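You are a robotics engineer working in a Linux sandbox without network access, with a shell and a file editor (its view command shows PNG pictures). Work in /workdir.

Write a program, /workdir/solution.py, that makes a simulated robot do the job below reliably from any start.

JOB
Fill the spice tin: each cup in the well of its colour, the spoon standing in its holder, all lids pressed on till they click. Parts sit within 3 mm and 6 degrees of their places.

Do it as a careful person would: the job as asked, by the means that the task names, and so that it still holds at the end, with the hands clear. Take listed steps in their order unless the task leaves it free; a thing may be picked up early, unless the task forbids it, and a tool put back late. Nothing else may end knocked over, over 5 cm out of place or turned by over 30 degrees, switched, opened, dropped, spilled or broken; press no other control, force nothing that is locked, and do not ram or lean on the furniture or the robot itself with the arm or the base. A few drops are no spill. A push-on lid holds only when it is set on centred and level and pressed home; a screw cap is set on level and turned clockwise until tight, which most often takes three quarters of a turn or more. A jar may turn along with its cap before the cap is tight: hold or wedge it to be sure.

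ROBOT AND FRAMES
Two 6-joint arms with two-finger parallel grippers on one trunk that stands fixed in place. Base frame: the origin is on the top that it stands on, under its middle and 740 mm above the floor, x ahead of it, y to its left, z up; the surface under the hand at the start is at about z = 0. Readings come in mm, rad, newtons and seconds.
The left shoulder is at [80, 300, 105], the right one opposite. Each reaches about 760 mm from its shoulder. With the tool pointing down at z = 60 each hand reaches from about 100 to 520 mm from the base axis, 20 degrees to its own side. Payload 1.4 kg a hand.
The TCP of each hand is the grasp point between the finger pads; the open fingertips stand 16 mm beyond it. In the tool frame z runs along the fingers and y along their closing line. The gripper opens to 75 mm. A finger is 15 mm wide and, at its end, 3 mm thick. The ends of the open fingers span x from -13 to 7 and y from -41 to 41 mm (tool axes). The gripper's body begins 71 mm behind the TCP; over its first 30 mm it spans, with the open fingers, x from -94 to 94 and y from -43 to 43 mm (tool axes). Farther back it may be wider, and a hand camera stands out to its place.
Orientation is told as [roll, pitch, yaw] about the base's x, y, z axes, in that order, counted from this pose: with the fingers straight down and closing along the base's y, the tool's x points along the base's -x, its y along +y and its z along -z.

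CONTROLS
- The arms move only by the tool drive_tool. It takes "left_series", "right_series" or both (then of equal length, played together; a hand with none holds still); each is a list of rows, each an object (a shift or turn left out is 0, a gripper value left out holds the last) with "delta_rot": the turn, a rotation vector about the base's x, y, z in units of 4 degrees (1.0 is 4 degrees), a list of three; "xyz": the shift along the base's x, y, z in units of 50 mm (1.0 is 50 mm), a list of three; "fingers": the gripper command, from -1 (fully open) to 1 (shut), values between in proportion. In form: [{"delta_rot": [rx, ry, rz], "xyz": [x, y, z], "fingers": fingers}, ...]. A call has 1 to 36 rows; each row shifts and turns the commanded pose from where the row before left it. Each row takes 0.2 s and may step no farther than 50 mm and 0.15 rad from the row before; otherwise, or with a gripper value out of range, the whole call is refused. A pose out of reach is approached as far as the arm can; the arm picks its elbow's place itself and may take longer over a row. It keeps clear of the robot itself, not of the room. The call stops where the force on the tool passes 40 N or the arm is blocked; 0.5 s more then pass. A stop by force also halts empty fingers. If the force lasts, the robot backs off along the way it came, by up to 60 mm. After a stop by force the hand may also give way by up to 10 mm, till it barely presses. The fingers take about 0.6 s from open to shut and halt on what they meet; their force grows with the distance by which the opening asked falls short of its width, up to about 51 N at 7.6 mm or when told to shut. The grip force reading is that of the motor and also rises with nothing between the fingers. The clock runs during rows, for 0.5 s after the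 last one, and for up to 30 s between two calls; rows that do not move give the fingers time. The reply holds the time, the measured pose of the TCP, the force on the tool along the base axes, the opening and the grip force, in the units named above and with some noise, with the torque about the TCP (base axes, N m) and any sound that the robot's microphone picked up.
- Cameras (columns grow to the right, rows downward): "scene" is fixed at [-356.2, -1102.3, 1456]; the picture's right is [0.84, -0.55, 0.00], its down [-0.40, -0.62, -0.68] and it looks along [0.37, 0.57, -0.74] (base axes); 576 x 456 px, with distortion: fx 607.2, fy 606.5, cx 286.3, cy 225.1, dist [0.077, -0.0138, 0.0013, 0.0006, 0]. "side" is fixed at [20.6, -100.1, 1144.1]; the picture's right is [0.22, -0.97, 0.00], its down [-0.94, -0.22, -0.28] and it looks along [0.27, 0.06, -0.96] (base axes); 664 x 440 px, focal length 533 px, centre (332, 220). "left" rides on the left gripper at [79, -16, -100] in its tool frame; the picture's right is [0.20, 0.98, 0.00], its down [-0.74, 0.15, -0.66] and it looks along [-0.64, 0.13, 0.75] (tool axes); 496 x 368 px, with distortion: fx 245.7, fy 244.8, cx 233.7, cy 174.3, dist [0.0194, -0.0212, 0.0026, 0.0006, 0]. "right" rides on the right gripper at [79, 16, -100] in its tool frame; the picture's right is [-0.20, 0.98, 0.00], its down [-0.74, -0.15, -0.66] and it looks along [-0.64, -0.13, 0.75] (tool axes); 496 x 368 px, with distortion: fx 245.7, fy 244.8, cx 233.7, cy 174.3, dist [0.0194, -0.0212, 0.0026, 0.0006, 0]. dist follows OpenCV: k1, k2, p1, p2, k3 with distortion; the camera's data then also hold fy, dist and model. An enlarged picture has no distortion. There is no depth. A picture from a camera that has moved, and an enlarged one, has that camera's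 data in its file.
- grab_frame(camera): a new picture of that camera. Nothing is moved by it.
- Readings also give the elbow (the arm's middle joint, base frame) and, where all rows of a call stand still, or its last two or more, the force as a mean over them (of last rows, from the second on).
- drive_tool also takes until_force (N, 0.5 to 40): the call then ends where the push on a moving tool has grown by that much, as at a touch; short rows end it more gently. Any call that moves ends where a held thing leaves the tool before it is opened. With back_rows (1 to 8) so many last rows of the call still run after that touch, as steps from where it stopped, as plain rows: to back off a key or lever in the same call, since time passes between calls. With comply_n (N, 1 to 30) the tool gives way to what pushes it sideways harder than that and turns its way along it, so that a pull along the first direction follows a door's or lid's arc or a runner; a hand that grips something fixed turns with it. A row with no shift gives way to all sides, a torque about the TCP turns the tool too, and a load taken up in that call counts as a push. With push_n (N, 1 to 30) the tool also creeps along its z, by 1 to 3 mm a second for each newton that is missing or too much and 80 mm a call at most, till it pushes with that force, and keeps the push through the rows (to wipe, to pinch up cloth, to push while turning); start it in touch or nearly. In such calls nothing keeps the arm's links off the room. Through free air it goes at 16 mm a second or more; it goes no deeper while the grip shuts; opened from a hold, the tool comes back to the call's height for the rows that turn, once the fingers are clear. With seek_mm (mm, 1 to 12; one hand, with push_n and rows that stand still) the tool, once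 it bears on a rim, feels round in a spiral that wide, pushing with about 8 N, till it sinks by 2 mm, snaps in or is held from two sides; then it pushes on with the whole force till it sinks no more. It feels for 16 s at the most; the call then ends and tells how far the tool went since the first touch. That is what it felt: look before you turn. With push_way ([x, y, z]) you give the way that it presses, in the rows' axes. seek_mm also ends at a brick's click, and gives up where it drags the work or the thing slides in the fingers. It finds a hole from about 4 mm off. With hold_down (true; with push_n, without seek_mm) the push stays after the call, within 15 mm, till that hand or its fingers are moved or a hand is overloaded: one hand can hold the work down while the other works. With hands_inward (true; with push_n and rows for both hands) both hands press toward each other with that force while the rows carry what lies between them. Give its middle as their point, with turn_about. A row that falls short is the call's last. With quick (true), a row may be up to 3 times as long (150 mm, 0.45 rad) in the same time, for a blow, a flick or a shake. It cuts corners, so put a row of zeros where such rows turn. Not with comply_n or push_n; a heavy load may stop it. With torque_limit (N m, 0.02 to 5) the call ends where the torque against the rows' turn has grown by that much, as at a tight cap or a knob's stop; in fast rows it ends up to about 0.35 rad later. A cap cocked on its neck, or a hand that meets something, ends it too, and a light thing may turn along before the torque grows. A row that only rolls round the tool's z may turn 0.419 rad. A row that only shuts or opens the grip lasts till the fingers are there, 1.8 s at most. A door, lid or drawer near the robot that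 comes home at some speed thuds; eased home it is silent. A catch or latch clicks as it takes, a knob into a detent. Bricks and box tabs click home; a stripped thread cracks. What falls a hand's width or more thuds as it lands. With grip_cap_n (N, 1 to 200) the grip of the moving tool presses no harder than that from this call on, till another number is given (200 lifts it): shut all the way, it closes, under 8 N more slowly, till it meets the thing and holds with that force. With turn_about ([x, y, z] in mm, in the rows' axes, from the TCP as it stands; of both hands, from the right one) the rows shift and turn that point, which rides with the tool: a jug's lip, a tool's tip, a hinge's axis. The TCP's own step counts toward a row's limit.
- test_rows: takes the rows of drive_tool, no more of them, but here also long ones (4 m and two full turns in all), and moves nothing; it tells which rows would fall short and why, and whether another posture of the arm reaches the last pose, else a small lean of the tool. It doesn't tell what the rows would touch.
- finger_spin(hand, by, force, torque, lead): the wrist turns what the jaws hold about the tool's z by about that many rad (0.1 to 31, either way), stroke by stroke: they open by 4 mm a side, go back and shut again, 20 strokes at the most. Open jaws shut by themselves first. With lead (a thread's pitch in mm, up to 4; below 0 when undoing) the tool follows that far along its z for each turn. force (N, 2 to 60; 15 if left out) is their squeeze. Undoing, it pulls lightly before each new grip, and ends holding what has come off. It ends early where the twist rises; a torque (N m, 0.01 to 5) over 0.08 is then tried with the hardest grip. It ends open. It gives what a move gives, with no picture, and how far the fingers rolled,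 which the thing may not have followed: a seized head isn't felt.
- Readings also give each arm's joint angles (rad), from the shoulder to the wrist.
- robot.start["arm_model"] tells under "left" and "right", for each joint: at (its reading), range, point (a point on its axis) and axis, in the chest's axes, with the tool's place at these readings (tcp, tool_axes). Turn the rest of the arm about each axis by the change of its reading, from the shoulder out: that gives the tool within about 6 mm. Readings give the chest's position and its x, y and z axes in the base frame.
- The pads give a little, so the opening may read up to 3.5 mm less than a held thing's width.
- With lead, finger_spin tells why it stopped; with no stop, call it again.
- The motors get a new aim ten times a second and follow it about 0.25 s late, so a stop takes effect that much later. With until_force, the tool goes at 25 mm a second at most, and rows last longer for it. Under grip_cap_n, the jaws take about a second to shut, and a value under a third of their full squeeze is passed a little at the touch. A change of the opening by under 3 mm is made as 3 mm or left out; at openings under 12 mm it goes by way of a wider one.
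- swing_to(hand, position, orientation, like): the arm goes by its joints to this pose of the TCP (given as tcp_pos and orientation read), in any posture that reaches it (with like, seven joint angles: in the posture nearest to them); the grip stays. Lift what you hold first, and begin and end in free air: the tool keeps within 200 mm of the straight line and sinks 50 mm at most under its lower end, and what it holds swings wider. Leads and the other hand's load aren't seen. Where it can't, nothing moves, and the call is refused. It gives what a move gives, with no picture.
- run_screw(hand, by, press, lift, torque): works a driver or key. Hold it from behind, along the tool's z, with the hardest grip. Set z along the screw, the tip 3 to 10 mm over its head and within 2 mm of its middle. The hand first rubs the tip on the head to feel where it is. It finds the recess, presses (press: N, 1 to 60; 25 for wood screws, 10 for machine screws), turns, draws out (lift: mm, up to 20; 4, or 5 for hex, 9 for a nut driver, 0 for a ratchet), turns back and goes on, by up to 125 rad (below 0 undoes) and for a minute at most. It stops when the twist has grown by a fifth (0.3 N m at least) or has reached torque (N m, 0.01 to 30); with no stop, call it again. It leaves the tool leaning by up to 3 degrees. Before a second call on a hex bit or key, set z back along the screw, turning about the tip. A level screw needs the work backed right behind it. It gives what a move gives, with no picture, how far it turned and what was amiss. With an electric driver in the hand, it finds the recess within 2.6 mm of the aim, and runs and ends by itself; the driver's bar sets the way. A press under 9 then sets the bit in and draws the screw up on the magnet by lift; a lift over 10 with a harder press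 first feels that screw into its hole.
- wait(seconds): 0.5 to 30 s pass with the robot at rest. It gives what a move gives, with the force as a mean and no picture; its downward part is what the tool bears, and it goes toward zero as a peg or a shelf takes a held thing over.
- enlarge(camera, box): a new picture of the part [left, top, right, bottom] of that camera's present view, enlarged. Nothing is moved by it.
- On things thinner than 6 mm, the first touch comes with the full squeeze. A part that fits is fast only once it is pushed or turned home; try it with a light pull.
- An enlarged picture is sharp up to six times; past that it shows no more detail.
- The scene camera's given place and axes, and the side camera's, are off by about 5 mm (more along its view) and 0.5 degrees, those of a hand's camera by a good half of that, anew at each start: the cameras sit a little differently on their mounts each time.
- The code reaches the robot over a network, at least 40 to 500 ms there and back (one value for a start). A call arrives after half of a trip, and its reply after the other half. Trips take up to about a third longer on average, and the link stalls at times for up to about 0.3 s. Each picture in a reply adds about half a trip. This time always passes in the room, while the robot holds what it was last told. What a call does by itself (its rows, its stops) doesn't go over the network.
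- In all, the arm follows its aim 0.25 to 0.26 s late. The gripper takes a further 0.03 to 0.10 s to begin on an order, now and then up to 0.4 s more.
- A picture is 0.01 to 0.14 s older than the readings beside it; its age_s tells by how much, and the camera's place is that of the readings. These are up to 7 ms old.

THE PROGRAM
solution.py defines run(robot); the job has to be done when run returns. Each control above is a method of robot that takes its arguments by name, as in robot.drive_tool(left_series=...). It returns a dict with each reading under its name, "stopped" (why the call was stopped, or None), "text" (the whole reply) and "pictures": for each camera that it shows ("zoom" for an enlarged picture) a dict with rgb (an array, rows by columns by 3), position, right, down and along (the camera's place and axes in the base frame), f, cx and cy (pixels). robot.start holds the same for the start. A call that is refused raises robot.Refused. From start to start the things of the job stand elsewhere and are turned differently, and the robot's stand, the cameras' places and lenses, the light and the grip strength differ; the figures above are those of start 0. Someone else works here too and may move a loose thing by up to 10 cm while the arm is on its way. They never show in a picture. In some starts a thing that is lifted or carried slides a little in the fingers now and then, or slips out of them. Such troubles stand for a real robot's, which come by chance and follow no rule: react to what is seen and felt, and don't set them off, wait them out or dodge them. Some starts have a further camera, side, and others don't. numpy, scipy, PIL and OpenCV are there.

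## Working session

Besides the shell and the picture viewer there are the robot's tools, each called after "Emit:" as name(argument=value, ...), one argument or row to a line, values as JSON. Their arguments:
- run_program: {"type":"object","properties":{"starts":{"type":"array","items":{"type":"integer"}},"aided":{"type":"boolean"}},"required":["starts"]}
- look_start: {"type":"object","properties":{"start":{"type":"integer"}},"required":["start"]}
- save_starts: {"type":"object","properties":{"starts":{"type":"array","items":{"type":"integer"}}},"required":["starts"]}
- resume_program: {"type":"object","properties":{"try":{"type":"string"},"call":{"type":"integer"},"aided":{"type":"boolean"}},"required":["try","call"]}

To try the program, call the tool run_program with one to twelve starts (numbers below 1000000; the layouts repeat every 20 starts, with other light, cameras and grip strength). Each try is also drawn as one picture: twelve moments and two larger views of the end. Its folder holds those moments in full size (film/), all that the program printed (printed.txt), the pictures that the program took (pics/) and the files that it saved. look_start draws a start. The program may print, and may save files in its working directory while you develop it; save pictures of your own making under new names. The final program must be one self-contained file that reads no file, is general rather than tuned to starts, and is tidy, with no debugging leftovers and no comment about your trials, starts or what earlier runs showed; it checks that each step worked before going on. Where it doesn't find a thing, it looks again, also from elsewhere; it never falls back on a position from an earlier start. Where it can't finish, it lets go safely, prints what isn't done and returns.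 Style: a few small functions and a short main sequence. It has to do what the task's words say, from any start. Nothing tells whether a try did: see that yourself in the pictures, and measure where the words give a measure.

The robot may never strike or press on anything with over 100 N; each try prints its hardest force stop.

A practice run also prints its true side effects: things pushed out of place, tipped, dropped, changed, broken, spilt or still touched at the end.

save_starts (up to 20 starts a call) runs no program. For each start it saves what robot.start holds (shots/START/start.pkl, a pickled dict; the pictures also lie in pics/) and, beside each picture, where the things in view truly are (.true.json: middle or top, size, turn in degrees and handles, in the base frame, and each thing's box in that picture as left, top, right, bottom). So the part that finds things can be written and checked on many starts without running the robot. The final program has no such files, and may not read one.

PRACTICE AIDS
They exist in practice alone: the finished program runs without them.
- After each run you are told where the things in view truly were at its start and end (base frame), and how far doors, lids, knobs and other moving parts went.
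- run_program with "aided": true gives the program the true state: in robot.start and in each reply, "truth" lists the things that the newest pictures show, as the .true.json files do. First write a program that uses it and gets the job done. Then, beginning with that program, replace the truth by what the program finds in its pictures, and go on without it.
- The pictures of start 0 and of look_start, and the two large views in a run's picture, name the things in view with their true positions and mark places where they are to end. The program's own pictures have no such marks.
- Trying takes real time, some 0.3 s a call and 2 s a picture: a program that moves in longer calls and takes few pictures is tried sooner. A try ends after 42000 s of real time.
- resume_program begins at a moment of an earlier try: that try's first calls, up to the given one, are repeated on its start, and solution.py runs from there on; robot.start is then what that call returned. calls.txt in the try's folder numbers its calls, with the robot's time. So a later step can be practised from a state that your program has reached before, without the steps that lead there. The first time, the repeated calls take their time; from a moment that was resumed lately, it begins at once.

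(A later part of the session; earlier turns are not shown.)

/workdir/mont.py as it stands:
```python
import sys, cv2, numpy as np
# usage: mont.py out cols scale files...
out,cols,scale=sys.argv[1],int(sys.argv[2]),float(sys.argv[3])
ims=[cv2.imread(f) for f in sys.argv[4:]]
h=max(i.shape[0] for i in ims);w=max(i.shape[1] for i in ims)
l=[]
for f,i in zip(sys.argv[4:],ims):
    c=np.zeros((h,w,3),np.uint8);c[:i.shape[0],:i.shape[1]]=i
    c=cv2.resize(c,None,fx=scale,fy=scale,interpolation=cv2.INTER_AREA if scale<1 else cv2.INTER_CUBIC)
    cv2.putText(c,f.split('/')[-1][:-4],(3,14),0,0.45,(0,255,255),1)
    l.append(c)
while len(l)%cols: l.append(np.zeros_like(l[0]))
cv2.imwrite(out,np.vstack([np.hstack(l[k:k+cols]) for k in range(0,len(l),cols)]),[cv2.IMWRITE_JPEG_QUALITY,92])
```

View /workdir/pics/m.png

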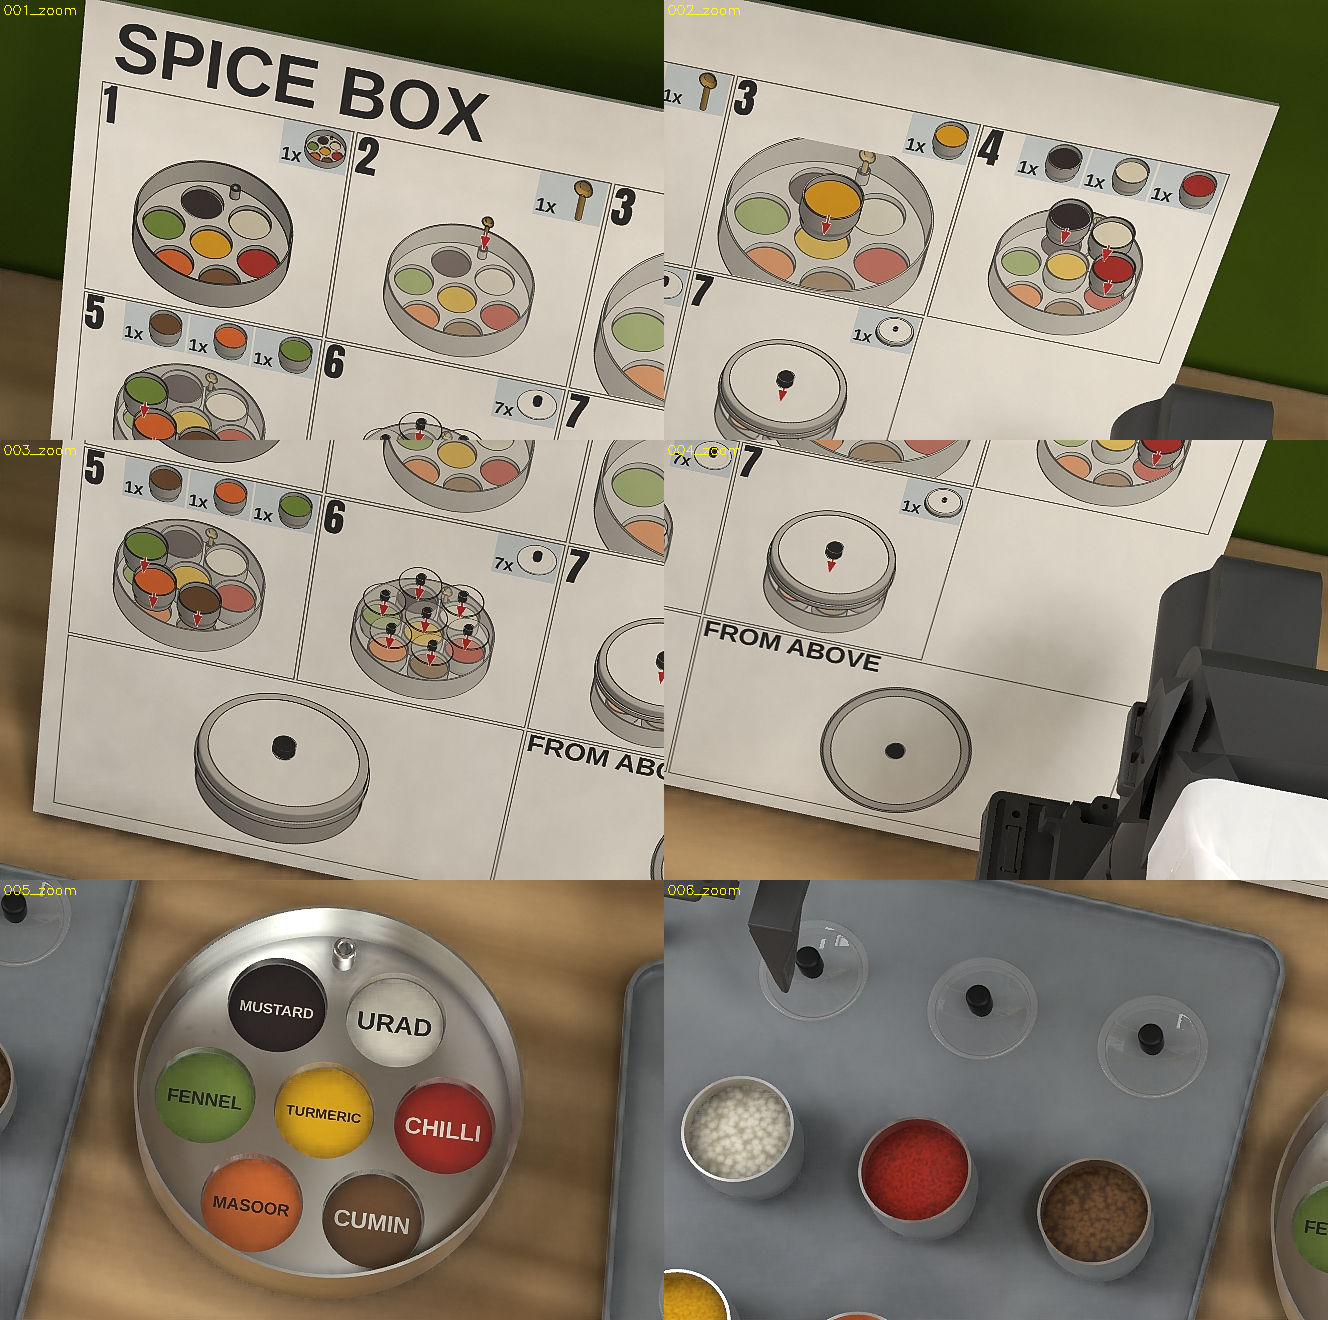

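```bash
cd /workdir; cat > kin.py <<'E'
import numpy as np, pickle
from scipy.spatial.transform import Rotation as Rot
from scipy.optimize import least_squares
DOWN=np.diag([-1.,1,-1])
def fk(m,q,chest=np.array([0,0,105.])):
    R=np.eye(3);t=np.zeros(3)
    for a,p,ax,qq in zip(m['at'],m['point'],m['axis'],q):
        ax=np.array(ax,float)
        if not ax.any(): continue
        r=Rot.from_rotvec(ax/np.linalg.norm(ax)*(qq-a)).as_matrix();p=np.array(p)
        t=t+R@(p-r@p);R=R@r
    return R@np.array(m['tcp'])+t+chest, R@np.array(m['tool_axes']).T
def ik(m,p,R,q0=None):
    idx=[0,1,3,4,5,6];rg=np.array(m['range'])[idx]
    def full(x):
        q=np.zeros(7);q[idx]=x;return q
    def f(x):
        pp,RR=fk(m,full(x))
        return np.r_[pp-p,200*Rot.from_matrix(Rot.from_matrix(RR).as_matrix()@R.T).as_rotvec()]
    s=least_squares(f,np.array(m['at'] if q0 is None else q0)[idx],bounds=(rg[:,0],rg[:,1]))
    return full(s.x),np.linalg.norm(s.fun)
if __name__=='__main__':
    d=pickle.load(open('shots/0/start.pkl','rb'));m=d['arm_model']['left']
    for z in (30,60,100,150,200,250):
      for yaw in (0,45,90,115):
        out=[]
        for tilt in (0,10,20,30,45):
            R=Rot.from_euler('y',-tilt,degrees=True).as_matrix()@Rot.from_euler('z',yaw,degrees=True).as_matrix()@DOWN
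            ok=[r for r in range(60,760,10) if ik(m,np.array([60+r,300,z]),R)[1]<1]
            out.append((min(ok),max(ok)) if ok else None)
        print(z,yaw,out,flush=True)
E
time python3 kin.py
cat > solution.py <<'E'
import numpy as np, cv2
def show(r,tag):
    print(tag,r.get('stopped'),r['time_s'],r['left_tcp_pos'],r['left_orientation'],r['left_contact_force'],r['left_grip_width'],'|',r['right_tcp_pos'],r['right_orientation'],r['right_contact_force'],list(r['pictures']))
def run(robot):
    show(robot.start,'start')
    r=robot.drive_tool(left_series=[{'xyz':[0,0,0]}]);show(r,'zero')
    print(r['text'])
    r=robot.drive_tool(left_series=[{'xyz':[0,0,0]}]);show(r,'zero')
    r=robot.drive_tool(left_series=[{'xyz':[0,0,0.5]}]);show(r,'up25')
    r=robot.wait(seconds=1);show(r,'wait')
    for k in range(4):
        r=robot.drive_tool(left_series=[{'xyz':[0.02,0,0]}]);show(r,'x+1')
    for k in range(4):
        r=robot.drive_tool(left_series=[{'xyz':[0,0.04,0]}]);show(r,'y+2')
    for k in range(4):
        r=robot.drive_tool(left_series=[{'xyz':[0,-0.04,0]}]);show(r,'y-2')
    for k in range(4):
        r=robot.drive_tool(left_series=[{'xyz':[0,0,-0.04]}]);show(r,'z-2')
    r=robot.drive_tool(left_series=[{'xyz':[0,0.5,0]}]*3);show(r,'y+75')
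    r=robot.enlarge(camera='left',box=[180,60,340,180])
    r=robot.drive_tool(left_series=[{'xyz':[0.4,0,-0.4]}]*2);show(r,'x+40 z-40')
    r=robot.enlarge(camera='left',box=[160,60,320,180])
    print(robot.test_rows(left_series=[{'xyz':[4,0,0]}])['text'])
    r=robot.grab_frame(camera='left');print(r['text'],r.keys())
E
```

```text
30 0 [(60, 460), (60, 500), (60, 550), (60, 590), (120, 660)]
30 45 [(60, 470), (60, 520), (60, 560), (60, 600), (90, 670)]
30 90 [(60, 500), (60, 550), (60, 590), (60, 630), (60, 690)]
30 115 [(60, 520), (60, 570), (60, 610), (60, 650), (70, 710)]
60 0 [(60, 440), (60, 490), (60, 540), (60, 580), (100, 650)]
60 45 [(60, 450), (60, 500), (60, 550), (60, 590), (100, 660)]
60 90 [(60, 480), (60, 540), (60, 580), (80, 620), (110, 690)]
60 115 [(60, 500), (60, 560), (70, 600), (90, 640), (70, 700)]
100 0 [(60, 410), (60, 470), (60, 520), (60, 560), (70, 630)]
100 45 [(60, 420), (60, 480), (60, 530), (70, 580), (100, 640)]
100 90 [(70, 450), (60, 520), (80, 560), (90, 610), (120, 670)]
100 115 [(90, 470), (80, 540), (90, 580), (110, 630), (130, 690)]
150 0 [(100, 340), (80, 430), (60, 490), (60, 540), (60, 610)]
150 45 [(110, 360), (90, 440), (80, 500), (80, 550), (110, 620)]
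150 90 [(140, 390), (110, 480), (100, 540), (110, 580), (130, 650)]
150 115 [(160, 410), (120, 500), (110, 560), (120, 610), (140, 670)]
200 0 [None, (160, 350), (110, 440), (80, 500), (60, 580)]
200 45 [None, (160, 370), (120, 460), (100, 520), (120, 590)]
200 90 [None, (180, 410), (140, 500), (130, 550), (140, 630)]
200 115 [None, (190, 430), (150, 520), (140, 580), (150, 650)]
250 0 [None, None, (200, 350), (130, 450), (70, 540)]
250 45 [None, None, (200, 370), (140, 470), (120, 560)]
250 90 [None, None, (210, 430), (150, 510), (150, 590)]
250 115 [None, None, (210, 460), (160, 540), (160, 620)]
real	2m4.779s
user	2m4.584s
sys	0m0.115s
```

Emit:
run_program(
  starts=[0],
)

```text
start 0: the program ran to its end; ended at 26 s after 26 calls; force stops 0; side effects: none; picture: runs/003_start0/film.png
truly, at the start (base frame, mm): round spice tin middle [377.0, -86.0, 25.0], turned -84.0 degrees; little brass spoon middle [447.0, 369.0, 30.0], turned -90.0 degrees; mustard cup middle [237.0, 94.0, 25.0], turned -90.0 degrees; masoor cup middle [237.0, 186.0, 25.0], turned -90.0 degrees; turmeric cup middle [238.0, 278.0, 25.0], turned -90.0 degrees; fennel cup middle [239.0, 370.0, 25.0], turned -90.0 degrees; cumin cup middle [341.0, 94.0, 25.0], turned -90.0 degrees; chilli cup middle [341.0, 186.0, 25.0], turned -90.0 degrees; urad cup middle [342.0, 278.0, 25.0], turned -90.0 degrees; clear cup lid middle [343.0, 370.0, 16.0], turned -90.0 degrees; clear cup lid middle [445.0, 93.0, 16.0], turned -90.0 degrees; clear cup lid middle [445.0, 185.0, 16.0], turned -90.0 degrees; clear cup lid middle [446.0, 277.0, 16.0], turned -90.0 degrees; clear cup lid middle [221.0, -308.0, 16.0], turned -84.0 degrees; clear cup lid middle [324.0, -297.0,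 16.0], turned -84.0 degrees; clear cup lid middle [427.0, -285.0, 16.0], turned -84.0 degrees
truly, at the end (base frame, mm): round spice tin middle [377.0, -86.0, 25.0], turned -84.0 degrees; little brass spoon middle [447.0, 369.0, 30.0], turned -90.0 degrees; mustard cup middle [237.0, 94.0, 25.0], turned -90.0 degrees; masoor cup middle [237.0, 186.0, 25.0], turned -90.0 degrees; turmeric cup middle [238.0, 278.0, 25.0], turned -90.0 degrees; fennel cup middle [239.0, 370.0, 25.0], turned -90.0 degrees; cumin cup middle [341.0, 94.0, 25.0], turned -90.0 degrees; chilli cup middle [341.0, 186.0, 25.0], turned -90.0 degrees; urad cup middle [342.0, 278.0, 25.0], turned -90.0 degrees; clear cup lid middle [343.0, 370.0, 16.0], turned -90.0 degrees; clear cup lid middle [445.0, 93.0, 16.0], turned -90.0 degrees; clear cup lid middle [445.0, 185.0, 16.0], turned -90.0 degrees; clear cup lid middle [446.0, 277.0, 16.0], turned -90.0 degrees; clear cup lid middle [221.0, -308.0, 16.0], turned -84.0 degrees; clear cup lid middle [324.0, -297.0, 16.0], turned -84.0 degrees; clear cup lid middle [427.0, -285.0, 16.0], turned -84.0 degrees
5] []
x+1 None 9.0 [397.4, 292.6, 153.5] [-0.016, -0.005, 0.0] [-4.0, 0.4, -3.0] 74.9 | [398.0, -294.0, 124.2] [0.014, 0.012, -0.003] [0.6, 0.0, 0.0] []
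y+2 None 10.0 [397.8, 293.1, 153.8] [-0.016, -0.007, 0.002] [-3.3, 0.1, -2.6] 74.9 | [398.0, -294.0, 124.2] [0.014, 0.012, -0.003] [0.3, 0.1, 0.5] []
y+2 None 11.0 [398.0, 293.2, 153.5] [-0.016, -0.007, 0.002] [-4.6, -0.9, -3.0] 74.9 | [398.0, -294.0, 124.2] [0.014, 0.012, -0.003] [0.2, 0.3, 0.5] []
y+2 None 12.0 [398.0, 294.5, 153.2] [-0.016, -0.007, 0.002] [-3.5, -0.8, -1.2] 74.9 | [398.0, -294.0, 124.2] [0.014, 0.012, -0.003] [1.1, 1.5, -0.4] []
y+2 None 13.0 [397.9, 297.4, 153.2] [-0.016, -0.007, 0.002] [-3.7, 0.0, -1.6] 74.9 | [398.0, -294.0, 124.2] [0.014, 0.012, -0.003] [-0.2, -0.1, -0.4] []
y-2 None 14.0 [398.2, 297.4, 153.3] [-0.016, -0.007, 0.0] [-3.6, -0.1, -1.6] 74.9 | [398.0, -294.0, 124.2] [0.014, 0.012, -0.003] [-0.5, -0.1, 0.3] []
y-2 None 15.0 [398.4, 296.7, 153.4] [-0.016, -0.007, -0.002] [-3.9, -0.6, -2.4] 74.9 | [398.0, -294.0, 124.2] [0.014, 0.012, -0.003] [0.3, 0.4, -0.3] []
y-2 None 16.0 [398.3, 295.7, 153.3] [-0.016, -0.007, -0.003] [-3.8, 0.8, -1.9] 74.9 | [398.0, -294.0, 124.2] [0.014, 0.012, -0.003] [-1.0, 0.5, -0.6] []
y-2 None 17.0 [398.3, 295.3, 153.0] [-0.016, -0.005, -0.002] [-3.7, 0.7, -1.5] 74.9 | [398.0, -294.0, 124.2] [0.014, 0.012, -0.003] [-0.1, 0.0, 0.3] []
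z-2 None 18.0 [398.4, 295.2, 153.0] [-0.016, -0.005, -0.002] [-3.7, 0.3, -0.7] 74.9 | [398.0, -294.0, 124.2] [0.014, 0.012, -0.003] [0.4, -0.1, -0.8] []
z-2 None 19.0 [398.5, 295.0, 152.8] [-0.016, -0.005, 0.0] [-4.3, 0.2, -0.8] 74.9 | [398.0, -294.0, 124.2] [0.014, 0.012, -0.003] [-0.2, -0.2, 0.2] []
z-2 None 20.1 [398.8, 295.1, 152.2] [-0.016, -0.005, 0.0] [-1.8, 0.3, -0.7] 74.9 | [398.0, -294.0, 124.2] [0.014, 0.012, -0.003] [-0.4, -0.2, 0.2] []
z-2 None 21.2 [399.2, 295.2, 152.1] [-0.016, -0.007, 0.0] [-0.4, 1.7, 0.6] 74.9 | [398.0, -294.0, 124.2] [0.014, 0.012, -0.003] [0.0, 0.2, 0.6] []
y+75 None 22.6 [399.3, 363.4, 147.3] [-0.012, -0.002, 0.021] [-5.0, -0.7, -2.5] 74.9 | [398.0, -293.9, 124.2] [0.014, 0.012, -0.003] [0.6, 0.1, -0.5] []
x+40 z-40 None 24.2 [434.5, 369.2, 107.1] [-0.017, 0.022, 0.0] [-3.0, 0.0, -2.4] 74.9 | [398.0, -294.0, 124.2] [0.014, 0.012, -0.003] [-0.4, 0.7, -0.1] []
left hand would fall short: row 1 (row 1: joint 4 at its end (1 is at the shoulder); short by 181.0 mm and 0.0 rad; no clear posture reaches the last pose from here)
taken dict_keys(['stopped', 'text', 'taken', 'pictures'])
```

```bash
cd /workdir; head -30 runs/003_start0/printed.txt; ls runs/003_start0/pics; python3 mont.py pics/m.png 2 1.3 $(ls runs/003_start0/pics/*.png | tail -3)
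```

```text
start None 0.0 [397.2, 293.0, 128.7] [-0.016, 0.005, 0.002] [-0.2, 0.0, 0.1] 74.9 | [397.9, -294.2, 124.2] [0.014, 0.012, -0.003] [0.1, 0.8, -0.3] ['scene', 'right', 'left', 'side']
zero None 0.9 [397.2, 292.7, 128.7] [-0.016, 0.005, 0.0] [-0.1, 0.4, 0.2] 74.9 | [398.0, -294.0, 124.2] [0.014, 0.012, -0.003] [-0.2, 0.3, 0.0] []
time_s: 0.9
left_tcp_pos: [397.2, 292.7, 128.7]
left_orientation: [-0.016, 0.005, 0.0]
left_contact_force: [-0.1, 0.4, 0.2]
left_mean force: [-0.03, -0.29, -0.05]
left_moment: [0.0, 0.0, 0.01]
left_grip_width: 74.9
left_gripper_force: 0.0
left_joint angles: [0.012, 0.436, 0.0, 1.278, 1.433, 1.555, 0.014]
left_elbow: [192.0, 298.1, 344.1]
right_tcp_pos: [398.0, -294.0, 124.2]
right_orientation: [0.014, 0.012, -0.003]
right_contact_force: [-0.2, 0.3, 0.0]
right_mean force: [0.21, -0.06, 0.08]
right_moment: [0.0, 0.0, 0.01]
right_grip_width: 74.9
right_gripper_force: 0.0
right_joint angles: [0.009, 0.443, 0.0, 1.286, 1.422, 1.557, 0.012]
right_elbow: [192.8, -299.0, 344.0]
left joints allow a turn about the tool's z of: [2.094, -2.094]
chest position: [0.2, -0.1, 105.0]
chest axes: [[1.0, 0.0, 0.0], [0.0, 1.0, 0.0], [0.0, 0.0, 1.0]]
zero None 2.0 [397.2, 292.7, 128.7] [-0.016, 0.005, 0.0] [-0.4, -0.9, -0.5] 74.9 | [398.0, -294.0, 124.2] [0.014, 0.012, -0.003] [-0.5, -0.2, -0.5] []
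up25 None 3.1 [397.7, 292.5, 152.1] [-0.016, -0.011, 0.0] [-2.9, -0.1, -2.0] 74.9 | [398.0, -294.0, 124.2] [0.014, 0.012, -0.003] [-0.4, -0.7, -0.1] []
wait None 4.9 [395.6, 292.2, 152.5] [-0.016, -0.002, 0.0] [-3.9, -0.4, -1.3] 74.9 | [398.0, -294.0, 124.2] [0.014, 0.012, -0.003] [-0.3, -0.6, -0.4] []
x+1 None 5.9 [395.6, 292.2, 152.5] [-0.016, -0.002, 0.0] [-2.9, 0.2, -2.1] 74.9 | [398.0, -294.0, 124.2] [0.014, 0.012, -0.003] [1.0, 0.0, 0.2] []
x+1 None 6.9 [395.7, 292.7, 152.4] [-0.016, -0.002, 0.0] [-3.4, -0.1, -1.8] 74.9 | [398.0, -294.0, 124.2] [0.014, 0.012, -0.003] [-0.2, -0.1, 0.4] []
x+1 None 7.9 [397.0, 292.4, 154.2] [-0.016, -0.009, 0.0] [-3.6, 0.1, -3.2] 74.9 | [398.0, -294.0, 124.2] [0.014, 0.012, -0.003] [0.3, 0.0, -0.5] []
000_left.json
000_left.png
000_right.json
000_right.png
000_scene.json
000_scene.png
000_side.json
000_side.png
026_zoom.json
026_zoom.png
028_zoom.json
028_zoom.png
030_left.json
030_left.png
```

View /workdir/pics/m.png

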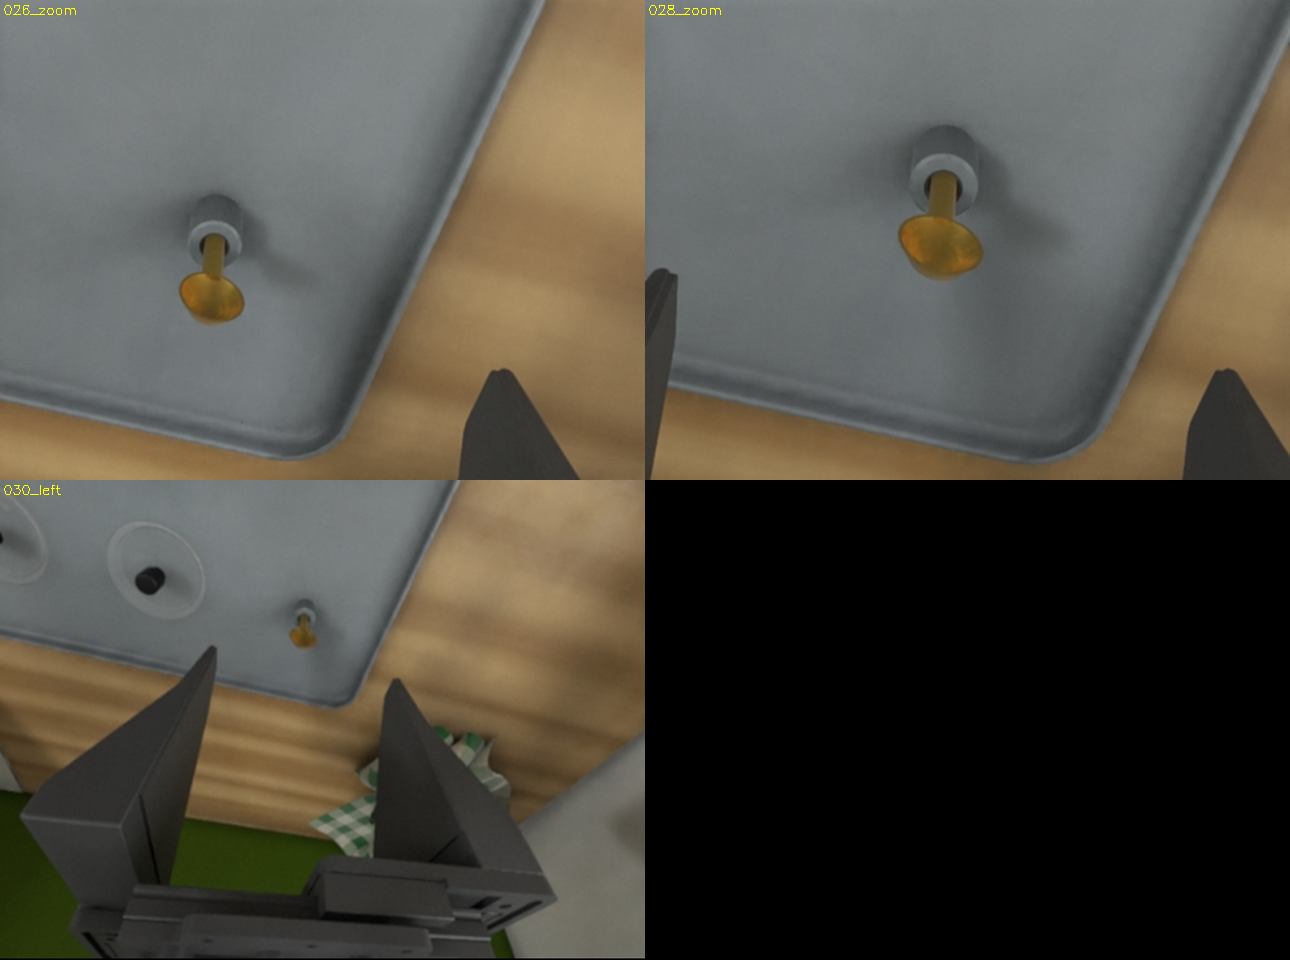

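```bash
cd /workdir
cat > base.py <<'E'
import numpy as np, cv2, pickle
from scipy.spatial.transform import Rotation as Rot
DOWN=np.diag([-1.,1,-1])
def rv(v): return Rot.from_rotvec(v).as_matrix()
def lg(R): return Rot.from_matrix(R).as_rotvec()
def tool(yaw,tilt,roll=0): return Rot.from_euler('xyz',[roll,-tilt,yaw],degrees=True).as_matrix()@DOWN
LOG=[]
class Arm:
    def __init__(s,robot,side):
        s.robot,s.side=robot,side; s.read(robot.start); s.cp,s.cR=s.p.copy(),s.R.copy()
    def read(s,r):
        s.r=r; s.p=np.array(r[s.side+'_tcp_pos']); s.R=Rot.from_euler('xyz',r[s.side+'_orientation']).as_matrix()@DOWN
        s.q=np.array(r[s.side+'_joint angles'])
    def go(s,p,R,step=25,fingers=None,rest=0,tag='',**kw):
        d=np.array(p)-s.cp; w=lg(R@s.cR.T)
        n=int(max(1,np.ceil(np.linalg.norm(d)/step),np.ceil(np.linalg.norm(w)/0.12)))
        row={'xyz':list(d/n/50),'delta_rot':list(np.degrees(w)/n/4)}
        if fingers is not None: row['fingers']=fingers
        r=s.robot.drive_tool(**{s.side+'_series':[row]*n+[{'xyz':[0,0,0]}]*rest},**kw)
        s.cp,s.cR=np.array(p,float),R; s.read(r)
        LOG.append(dict(kind='go',tag=tag,side=s.side,cp=s.cp,cR=s.cR,r={k:v for k,v in r.items() if k!='text'}))
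        if r['stopped']: print('STOP',r['stopped'])
        return r
    def pic(s,box=None,tag='',cam=None):
        cam=cam or s.side
        r=s.robot.enlarge(camera=cam,box=box) if box else s.robot.grab_frame(camera=cam)
        p=r['pictures']['zoom' if box else cam]
        LOG.append(dict(kind='pic',tag=tag,cam=cam,side=s.side,box=box,pic=p,p=s.p,R=s.R,q=s.q,truth=r.get('truth')))
        return p
def save(robot): pickle.dump(dict(log=LOG,start=robot.start),open('log.pkl','wb'))
E
cat base.py > solution.py; cat >> solution.py <<'E'
def run(robot):
    L,R=Arm(robot,'left'),Arm(robot,'right')
    T={t['name']:np.array(t['centre']) for t in robot.start['truth']}
    tin=T['round spice tin']; cup=T['chilli cup']
    rng=np.random.default_rng(0)
    # multi views of the tin
    for k,(dx,dy,z,yaw,tilt) in enumerate([(0,0,150,0,15),(0,0,150,30,15),(0,0,150,-30,15),(20,-30,130,70,15),(40,0,110,0,10),(40,0,110,30,10),(-10,0,100,30,0),(-10,0,100,-30,0),(30,0,180,20,25),(30,0,110,-70,10),(30,0,110,100,10)]):
        R.go([tin[0]+dx,tin[1]+dy,z],tool(yaw,tilt),rest=3,tag='view')
        R.pic(tag='tin'); R.pic([110,0,360,186],tag='tinz')
    R.go([tin[0]+50,tin[1],90],tool(10,10),rest=3); R.pic([160,90,310,200],tag='holder')
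    R.go([350,-330,130],tool(0,5),rest=3)
    for k,(dx,dy,z,yaw,tilt) in enumerate([(0,0,150,0,15),(-30,0,100,0,0),(-30,0,100,-30,10),(0,0,85,0,10),(0,50,120,40,10),(0,0,120,-70,10)]):
        L.go([cup[0]+dx,cup[1]+dy,z],tool(yaw,tilt),rest=3,tag='view')
        L.pic(tag='cups'); L.pic([110,0,360,186],tag='cupz')
    # friction
    p0=np.array([350,200,110.]);R0=tool(0,10)
    L.go(p0,R0,rest=3)
    for ax in range(6):
        for v in list(range(2,15,2))+list(range(12,-15,-2))+list(range(-12,1,2)):
            d=np.zeros(6);d[ax]=v
            L.go(p0+d[:3],rv(np.radians(d[3:]*0.5))@R0,rest=2,tag='fr%d'%ax)
    save(robot)
E
```

```text
(no output)
```

Emit:
run_program(
  starts=[0,6],
  aided=true,
)

```text
start 0: the program ran to its end; ended at 320 s after 223 calls; force stops 0; side effects: none; picture: runs/004_start0/film.png
truly, at the start (base frame, mm): round spice tin middle [377.0, -86.0, 25.0], turned -84.0 degrees; little brass spoon middle [447.0, 369.0, 30.0], turned -90.0 degrees; mustard cup middle [237.0, 94.0, 25.0], turned -90.0 degrees; masoor cup middle [237.0, 186.0, 25.0], turned -90.0 degrees; turmeric cup middle [238.0, 278.0, 25.0], turned -90.0 degrees; fennel cup middle [239.0, 370.0, 25.0], turned -90.0 degrees; cumin cup middle [341.0, 94.0, 25.0], turned -90.0 degrees; chilli cup middle [341.0, 186.0, 25.0], turned -90.0 degrees; urad cup middle [342.0, 278.0, 25.0], turned -90.0 degrees; clear cup lid middle [343.0, 370.0, 16.0], turned -90.0 degrees; clear cup lid middle [445.0, 93.0, 16.0], turned -90.0 degrees; clear cup lid middle [445.0, 185.0, 16.0], turned -90.0 degrees; clear cup lid middle [446.0, 277.0, 16.0], turned -90.0 degrees; clear cup lid middle [221.0, -308.0, 16.0], turned -84.0 degrees; clear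 cup lid middle [324.0, -297.0, 16.0], turned -84.0 degrees; clear cup lid middle [427.0, -285.0, 16.0], turned -84.0 degrees
truly, at the end (base frame, mm): round spice tin middle [377.0, -86.0, 25.0], turned -84.0 degrees; mustard cup middle [237.0, 94.0, 25.0], turned -90.0 degrees; masoor cup middle [237.0, 186.0, 25.0], turned -90.0 degrees; turmeric cup middle [238.0, 278.0, 25.0], turned -90.0 degrees; fennel cup middle [239.0, 370.0, 25.0], turned -90.0 degrees; cumin cup middle [341.0, 94.0, 25.0], turned -90.0 degrees; chilli cup middle [370.0, 196.0, 25.0], turned -91.0 degrees; urad cup middle [342.0, 278.0, 25.0], turned -90.0 degrees; clear cup lid middle [343.0, 370.0, 16.0], turned -90.0 degrees; clear cup lid middle [445.0, 93.0, 16.0], turned -90.0 degrees; clear cup lid middle [445.0, 185.0, 16.0], turned -90.0 degrees; clear cup lid middle [446.0, 277.0, 16.0], turned -90.0 degrees; clear cup lid middle [221.0, -308.0, 16.0], turned -84.0 degrees; clear cup lid middle [324.0, -297.0, 16.0], turned -84.0 degrees; clear cup lid middle [427.0, -285.0, 16.0], turned -84.0 degrees; big window lid middle [341.0, -471.0, 30.0], turned -84.0 degrees

start 6: the program ran to its end; ended at 297 s after 223 calls; force stops 0; side effects: none; picture: runs/004_start6/film.png
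truly, at the start (base frame, mm): round spice tin middle [384.0, -300.0, 25.0], turned -88.0 degrees; little brass spoon middle [439.0, 176.0, 30.0], turned -87.0 degrees; mustard cup middle [245.0, -111.0, 25.0], turned -87.0 degrees; masoor cup middle [240.0, -19.0, 25.0], turned -87.0 degrees; turmeric cup middle [236.0, 73.0, 25.0], turned -87.0 degrees; fennel cup middle [231.0, 165.0, 25.0], turned -87.0 degrees; cumin cup middle [349.0, -105.0, 25.0], turned -87.0 degrees; chilli cup middle [344.0, -14.0, 25.0], turned -87.0 degrees; urad cup middle [339.0, 78.0, 25.0], turned -87.0 degrees; clear cup lid middle [335.0, 170.0, 16.0], turned -87.0 degrees; clear cup lid middle [453.0, -100.0, 16.0], turned -87.0 degrees; clear cup lid middle [448.0, -8.0, 16.0], turned -87.0 degrees; clear cup lid middle [443.0, 84.0, 16.0], turned -87.0 degrees; clear cup lid middle [243.0, -489.0, 16.0], turned -90.0 degrees; clear cup lid middle [347.0, -488.0, 16.0], turned -90.0 degrees; clear cup lid middle [451.0, -488.0, 16.0], turned -90.0 degrees
truly, at the end (base frame, mm): round spice tin middle [384.0, -300.0, 25.0], turned -88.0 degrees; little brass spoon middle [439.0, 176.0, 30.0], turned -87.0 degrees; mustard cup middle [245.0, -111.0, 25.0], turned -87.0 degrees; masoor cup middle [240.0, -19.0, 25.0], turned -87.0 degrees; turmeric cup middle [236.0, 73.0, 25.0], turned -87.0 degrees; fennel cup middle [231.0, 165.0, 25.0], turned -87.0 degrees; cumin cup middle [349.0, -105.0, 25.0], turned -87.0 degrees; chilli cup middle [344.0, -14.0, 25.0], turned -87.0 degrees; urad cup middle [339.0, 78.0, 25.0], turned -87.0 degrees; clear cup lid middle [335.0, 170.0, 16.0], turned -87.0 degrees; clear cup lid middle [453.0, -100.0, 16.0], turned -87.0 degrees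; clear cup lid middle [448.0, -8.0, 16.0], turned -87.0 degrees; clear cup lid middle [443.0, 84.0, 16.0], turned -87.0 degrees; clear cup lid middle [243.0, -489.0, 16.0], turned -90.0 degrees; clear cup lid middle [347.0, -488.0, 16.0], turned -90.0 degrees; clear cup lid middle [451.0, -488.0, 16.0], turned -90.0 degrees
```

```bash
cd /workdir; ls runs/004_start0 runs/004_start0/pics | head -70 | tr '\n' ' '; cd runs/004_start0/pics; F=($(ls *.png | tail -n +5)); cd /workdir; P=runs/004_start0/pics; python3 mont.py pics/m.png 3 1.2 $P/${F[0]} $P/${F[1]} $P/${F[9]} $P/${F[22]} $P/${F[25]} $P/${F[28]}
```

```text
runs/004_start0: calls.txt film film.png log.pkl pics printed.txt solution.py  runs/004_start0/pics: 000_left.json 000_left.png 000_right.json 000_right.png 000_scene.json 000_scene.png 000_side.json 000_side.png 002_right.json 002_right.png 003_zoom.json 003_zoom.png 006_right.json 006_right.png 007_zoom.json 007_zoom.png 009_right.json 009_right.png 010_zoom.json 010_zoom.png 013_right.json 013_right.png 014_zoom.json 014_zoom.png 016_right.json 016_right.png 017_zoom.json 017_zoom.png 020_right.json 020_right.png 021_zoom.json 021_zoom.png 024_right.json 024_right.png 025_zoom.json 025_zoom.png 027_right.json 027_right.png 028_zoom.json 028_zoom.png 031_right.json 031_right.png 032_zoom.json 032_zoom.png 035_right.json 035_right.png 036_zoom.json 036_zoom.png 039_right.json 039_right.png 040_zoom.json 040_zoom.png 043_zoom.json 043_zoom.png 047_left.json 047_left.png 048_zoom.json 048_zoom.png 050_left.json 050_left.png 
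```

View /workdir/pics/m.png

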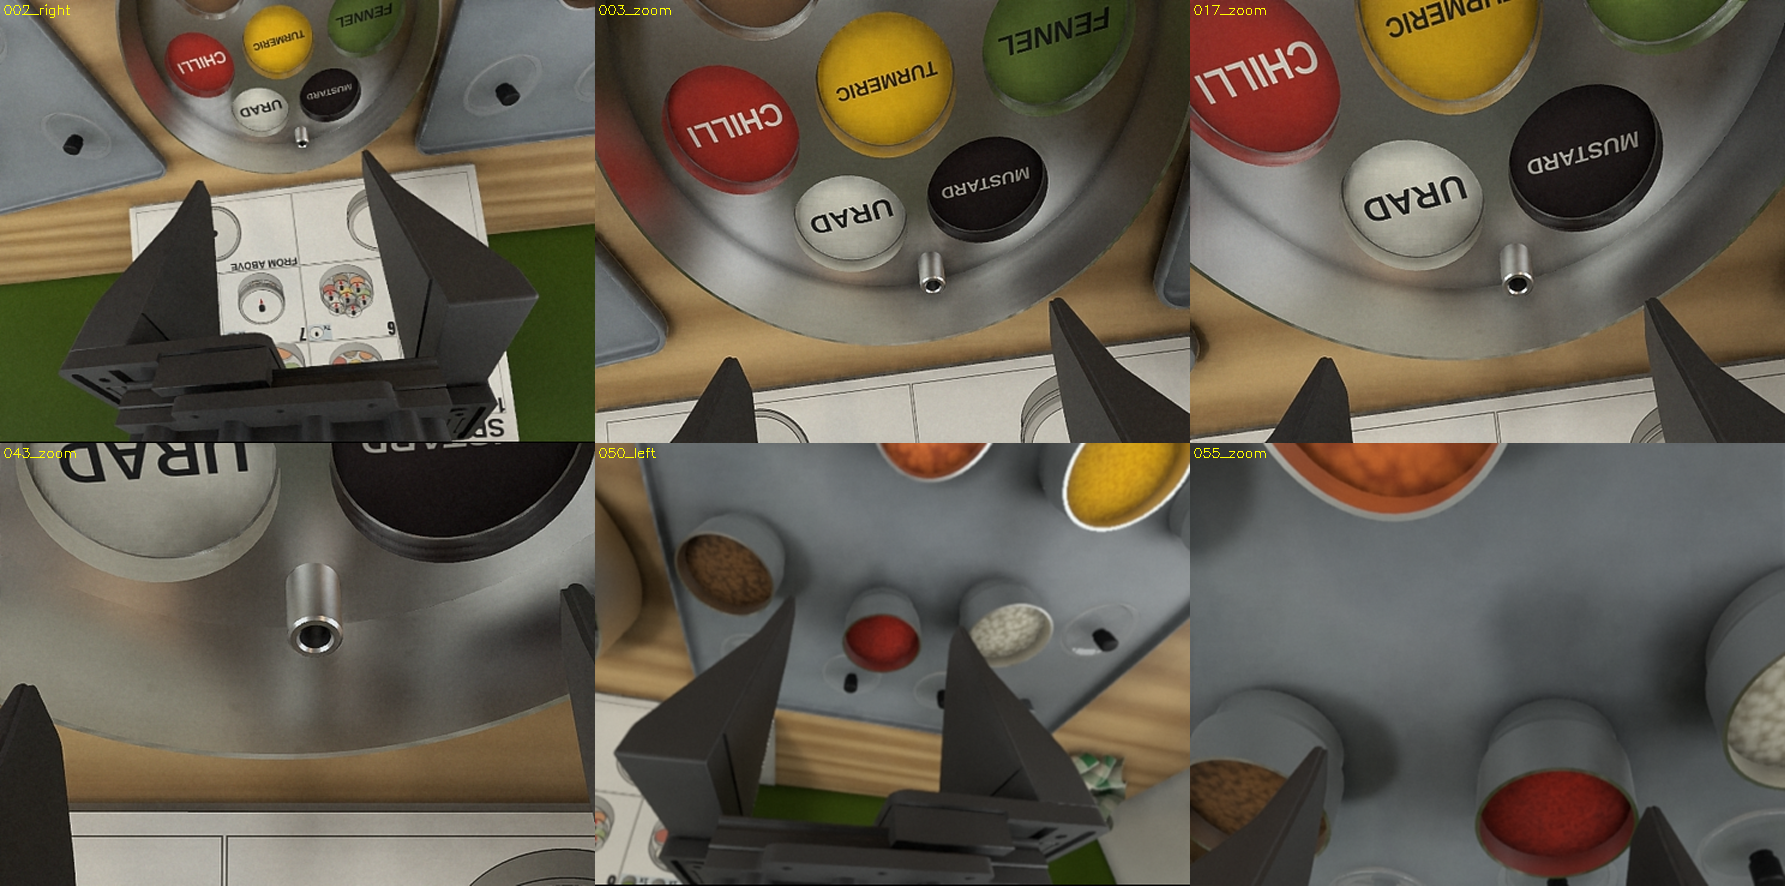

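```bash
cd /workdir; cat > an1.py <<'E'
import pickle,numpy as np,sys
from kin import *
import matplotlib; matplotlib.use('Agg'); import matplotlib.pyplot as plt
fig,axs=plt.subplots(4,6,figsize=(18,11))
for n,run in enumerate(['004_start0','004_start6']):
    D=pickle.load(open(f'runs/{run}/log.pkl','rb'));M=D['start']['arm_model']
    Q=[];C=[];E=[]
    for e in D['log']:
        if e['kind']!='go':continue
        s=e['side'];r=e['r'];q=np.array(r[s+'_joint angles']);p,R=fk(M[s],q)
        qc,err=ik(M[s],e['cp'],e['cR'],q)
        Rr=Rot.from_euler('xyz',r[s+'_orientation']).as_matrix()@DOWN
        if e['tag']=='view': print(s,np.round(p-r[s+'_tcp_pos'],1),np.round(Rot.from_matrix(R@Rr.T).as_rotvec()*1000,1),'cmd-read',np.round(e['cp']-r[s+'_tcp_pos'],1),np.round((qc-q)*1000)[[0,1,3,4,5,6]],round(err,1),r[s+'_contact_force'])
        elif e['tag'].startswith('fr'): Q.append(q);C.append(qc)
    Q=np.array(Q)*1000;C=np.array(C)*1000
    for k,j in enumerate([0,1,3,4,5,6]):
        axs[2*n,k].plot(C[:,j],Q[:,j],'.-',lw=.5);axs[2*n,k].set_aspect('equal')
        axs[2*n+1,k].plot(C[:,j]-C[0,j],'b');axs[2*n+1,k].plot(Q[:,j]-C[0,j],'r')
plt.tight_layout();plt.savefig('pics/m.png',dpi=90)
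E
python3 an1.py
```

```text
Traceback (most recent call last):
  File "/workdir/an1.py", line 3, in <module>
    import matplotlib; matplotlib.use('Agg'); import matplotlib.pyplot as plt
    ^^^^^^^^^^^^^^^^^
ModuleNotFoundError: No module named 'matplotlib'
```

```bash
cd /workdir; pip list 2>/dev/null | head -30; cat > plot.py <<'E'
import numpy as np, cv2
COL=[(255,0,0),(0,0,255),(0,150,0),(0,0,0),(200,0,200),(0,150,200)]
def panel(series,w=300,h=240,title='',line=True):
    im=np.full((h,w,3),255,np.uint8)
    X=np.concatenate([s[0] for s in series]);Y=np.concatenate([s[1] for s in series])
    x0,x1,y0,y1=X.min(),X.max()+1e-9,Y.min(),Y.max()+1e-9
    for (x,y),c in zip(series,COL):
        P=np.c_[8+(np.array(x)-x0)/(x1-x0)*(w-16),h-8-(np.array(y)-y0)/(y1-y0)*(h-30)].round().astype(np.int32)
        if line: cv2.polylines(im,[P],False,c,1,cv2.LINE_AA)
        else:
            for p in P: cv2.circle(im,tuple(map(int,p)),2,c,-1)
    cv2.putText(im,f'{title} x{x0:.3g}..{x1:.3g} y{y0:.3g}..{y1:.3g}',(3,13),0,0.42,(0,0,0),1,cv2.LINE_AA)
    cv2.rectangle(im,(0,0),(w-1,h-1),(180,180,180));return im
def grid(l,cols,out='pics/m.png'):
    l=list(l)
    while len(l)%cols:l.append(np.zeros_like(l[0]))
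    cv2.imwrite(out,np.vstack([np.hstack(l[k:k+cols]) for k in range(0,len(l),cols)]))
E
cat > an1.py <<'E'
import pickle,numpy as np,sys
from kin import *
from plot import *
A=[]
for n,run in enumerate(['004_start0','004_start6']):
    D=pickle.load(open(f'runs/{run}/log.pkl','rb'));M=D['start']['arm_model']
    Q=[];C=[];E=[]
    for e in D['log']:
        if e['kind']!='go':continue
        s=e['side'];r=e['r'];q=np.array(r[s+'_joint angles']);p,R=fk(M[s],q)
        qc,err=ik(M[s],e['cp'],e['cR'],q)
        Rr=Rot.from_euler('xyz',r[s+'_orientation']).as_matrix()@DOWN
        if e['tag']=='view': print(s,np.round(p-r[s+'_tcp_pos'],1),np.round(Rot.from_matrix(R@Rr.T).as_rotvec()*1000),'cmd-read',np.round(e['cp']-r[s+'_tcp_pos'],1),np.round((qc-q)*1000)[[0,1,3,4,5,6]],round(err,1),r[s+'_contact_force'])
        elif e['tag'].startswith('fr'): Q.append(q);C.append(qc)
    Q=np.array(Q)*1000;C=np.array(C)*1000
    J=[0,1,3,4,5,6];t=np.arange(len(Q))
    A+=[panel([(C[:,j]-C[0,j],(C-Q)[:,j])],title=f'j{j} c-q') for j in J]
    A+=[panel([(t,C[:,j]-C[0,j]),(t,Q[:,j]-C[0,j])]) for j in J]
grid(A,6)
E
python3 an1.py
```

```text
right [-0.1 -0.4 -0.4] [-1.  1. -1.] cmd-read [ 5.6  4.1 -1.5] [  9.  14. -14. -15.  18.  10.] 0.0 [-3.1, -2.4, -1.7]
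right [ 0.3 -0.4 -0.4] [-1.  1. -1.] cmd-read [ 0.3  4.6 -2.3] [  8.  -1.   9. -19.  -8.  -5.] 0.0 [-0.4, -0.7, -0.4]
right [0.2 0.2 0.2] [ 0. -0.  0.] cmd-read [ 1.8  1.8 -1.4] [  5.  18. -19.  11.  10.   5.] 0.0 [-3.3, -2.7, -2.3]
right [ 0.1 -0.1  0.5] [-0. -0. -2.] cmd-read [-3.3 -1.6  0.4] [ -4.  -2.   2.  14. -13. -10.] 0.0 [0.7, 1.6, 0.6]
right [-0.1  0.1 -0.2] [-0.  1.  1.] cmd-read [ 1.2  1.3 -2.9] [  6.  24. -27.  18.  14.   8.] 0.0 [-3.0, -2.3, -1.8]
right [-0.3 -0.   0.1] [-1. -1. -1.] cmd-read [ 3.1  6.6 -4.5] [  6.  23. -19.  -9. -14. -12.] 0.0 [-3.3, -1.9, -2.1]
right [-0.2 -0.  -0. ] [ 0. -1.  2.] cmd-read [ -6.8   1.7 -10.8] [  8.  20.  17.   3. -10.  10.] 0.0 [0.8, -0.1, 1.0]
right [ 0.3 -0.1  0.3] [ 0. -1. -0.] cmd-read [0.6 0.7 4.5] [ -3. -27.  22. -21.  -9.  10.] 0.0 [3.3, 1.7, 0.4]
right [-0.  -0.3 -0.2] [ 0.  0. -0.] cmd-read [ 3.6  3.5 10.9] [  5. -21.  -6. -24.   1. -13.] 0.0 [1.1, 0.3, -0.9]
right [ 0.3  0.3 -0.1] [-1. -1.  1.] cmd-read [ 2.   0.5 -6.6] [ -6.  25. -12.   6. -11.   5.] 0.0 [-2.4, -1.6, -1.2]
right [-0.2  0.1  0.2] [ 1. -1.  1.] cmd-read [-3.3  3.  -3.9] [  7.  17. -10.  16.  -8. -10.] 0.0 [-0.6, -0.5, 0.3]
left [-0.1  0.1  0.3] [-1. -1. -0.] cmd-read [0.2 1.2 1.7] [  2. -13.   9. -10.  12.   7.] 0.0 [3.0, -0.2, 1.1]
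left [-0.1  0.   0.1] [0. 1. 0.] cmd-read [-5.2  3.3 -6.9] [-10.  11.  20.   3. -10.  -1.] 0.0 [-0.1, -0.6, 1.0]
left [-0.1 -0.3 -0.3] [ 0.  1. -1.] cmd-read [-3.  -2.8  0.3] [  5. -19.  16. -11. -14.  -7.] 0.0 [2.3, -1.1, 1.0]
left [-0.1 -0.2  0. ] [-1. -0.  1.] cmd-read [ 8.8 -0.3  1.4] [ -7.  15. -23.  -9.   8.   7.] 0.0 [-2.8, 1.7, -0.8]
left [-0.  -0.4 -0.1] [-1.  1. -1.] cmd-read [2.9 3.5 9.6] [ -9. -23. -15.   8.  12.  10.] 0.0 [0.2, -0.2, -2.2]
left [0.2 0.  0.3] [ 0. -0.  1.] cmd-read [ 0.7 -5.1  1.5] [  8.  15. -22.  15. -15. -12.] 0.0 [-2.2, 1.4, -1.5]
right [0.  0.2 0.2] [ 0. -0. -0.] cmd-read [-1.  -3.4  1.6] [ -5. -20.  18. -16.   9. -10.] 0.0 [2.2, 0.0, 1.5]
right [-0.3 -0.2 -0.4] [-0.  2. -0.] cmd-read [-2.5  0.5  2.4] [ -4. -10.   0.   8. -15. -13.] 0.0 [-0.1, 0.8, -0.8]
right [ 0.2 -0.3  0.1] [-0. -1.  0.] cmd-read [-3.7 -2.5  2.7] [ -2. -10.   1.  15.  12.  14.] 0.0 [1.7, 0.7, 0.3]
right [-0.1  0.3  0.3] [ 0. -1. -1.] cmd-read [ 3.  -0.3 -0.6] [ -5.  16. -17.   7.  -8.  -8.] 0.0 [-2.7, 0.9, -1.6]
right [ 0.1 -0.2 -0.2] [ 0. -1. -1.] cmd-read [ 6.9  0.4 -2. ] [  7.  18. -17. -11.  14.  10.] 0.0 [-3.3, 0.6, -1.7]
right [-0.2  0.4 -0.4] [ 1.  0. -1.] cmd-read [ 1.5  4.7 -2.3] [  7.  16. -15.   9. -12.  -8.] 0.0 [-1.8, -0.5, -0.9]
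right [ 0.3 -0.2  0.1] [-1. -1. -2.] cmd-read [-3.9 -1.2  3.7] [  3. -18.  10.   7.  12.   5.] 0.0 [2.5, 0.2, 1.5]
right [ 0.2 -0.   0.4] [-1. -1. -1.] cmd-read [-2.5 -2.5  3. ] [ -4. -16.   9.   2.  12.  11.] 0.0 [2.7, 0.3, -0.1]
right [-0.2 -0.1  0.1] [ 0.  0. -0.] cmd-read [ 6.8  2.1 11.8] [  1. -16. -18. -19. -15.  -8.] 0.0 [0.0, 0.1, -1.7]
right [-0.3 -0.2  0.1] [-0. -0.  1.] cmd-read [ 2.8 -3.1 -1.5] [ -3.  19. -19.   8.  11.  11.] 0.0 [-3.6, 0.1, -1.2]
right [0.3 0.  0.6] [-1. -2. -0.] cmd-read [ 0.6  4.1 -1.4] [  6.  13. -10.  11. -12. -11.] 0.0 [-2.0, -1.5, -0.8]
left [-0.4 -0.   0.2] [-0. -1. -2.] cmd-read [ 2.8 -0.8 -3.8] [ -1.  23. -21.  10.  10.  14.] 0.0 [-3.0, 5.0, -2.6]
left [ 0.3  0.4 -0.1] [2. 1. 0.] cmd-read [-1.7  2.1 -8.1] [-3. 17.  8.  4. -9.  4.] 0.0 [0.1, 0.1, 0.7]
left [ 0.1  0.2 -0.4] [2. 2. 1.] cmd-read [-0.6 -0.2  7.4] [  7. -30.  14. -12.  10. -10.] 0.0 [2.3, -2.6, 1.2]
left [0.2 0.3 0.2] [ 1. -1.  1.] cmd-read [ 3.9  0.5 -3.1] [ -4.  27. -30.  19.   9.  14.] 0.0 [-3.5, 2.1, -2.2]
left [ 0.3 -0.   0.1] [-1.  1.  1.] cmd-read [-1.5  5.   6.5] [ -5. -23.   7.  14.   5.  13.] 0.0 [3.1, -2.7, 1.2]
left [ 0.1 -0.1 -0.4] [ 1. -0. -0.] cmd-read [-1.1 -4.3 -3.6] [  7.  19. -18.   7.  -8. -13.] 0.0 [-2.6, 3.2, -2.7]
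```

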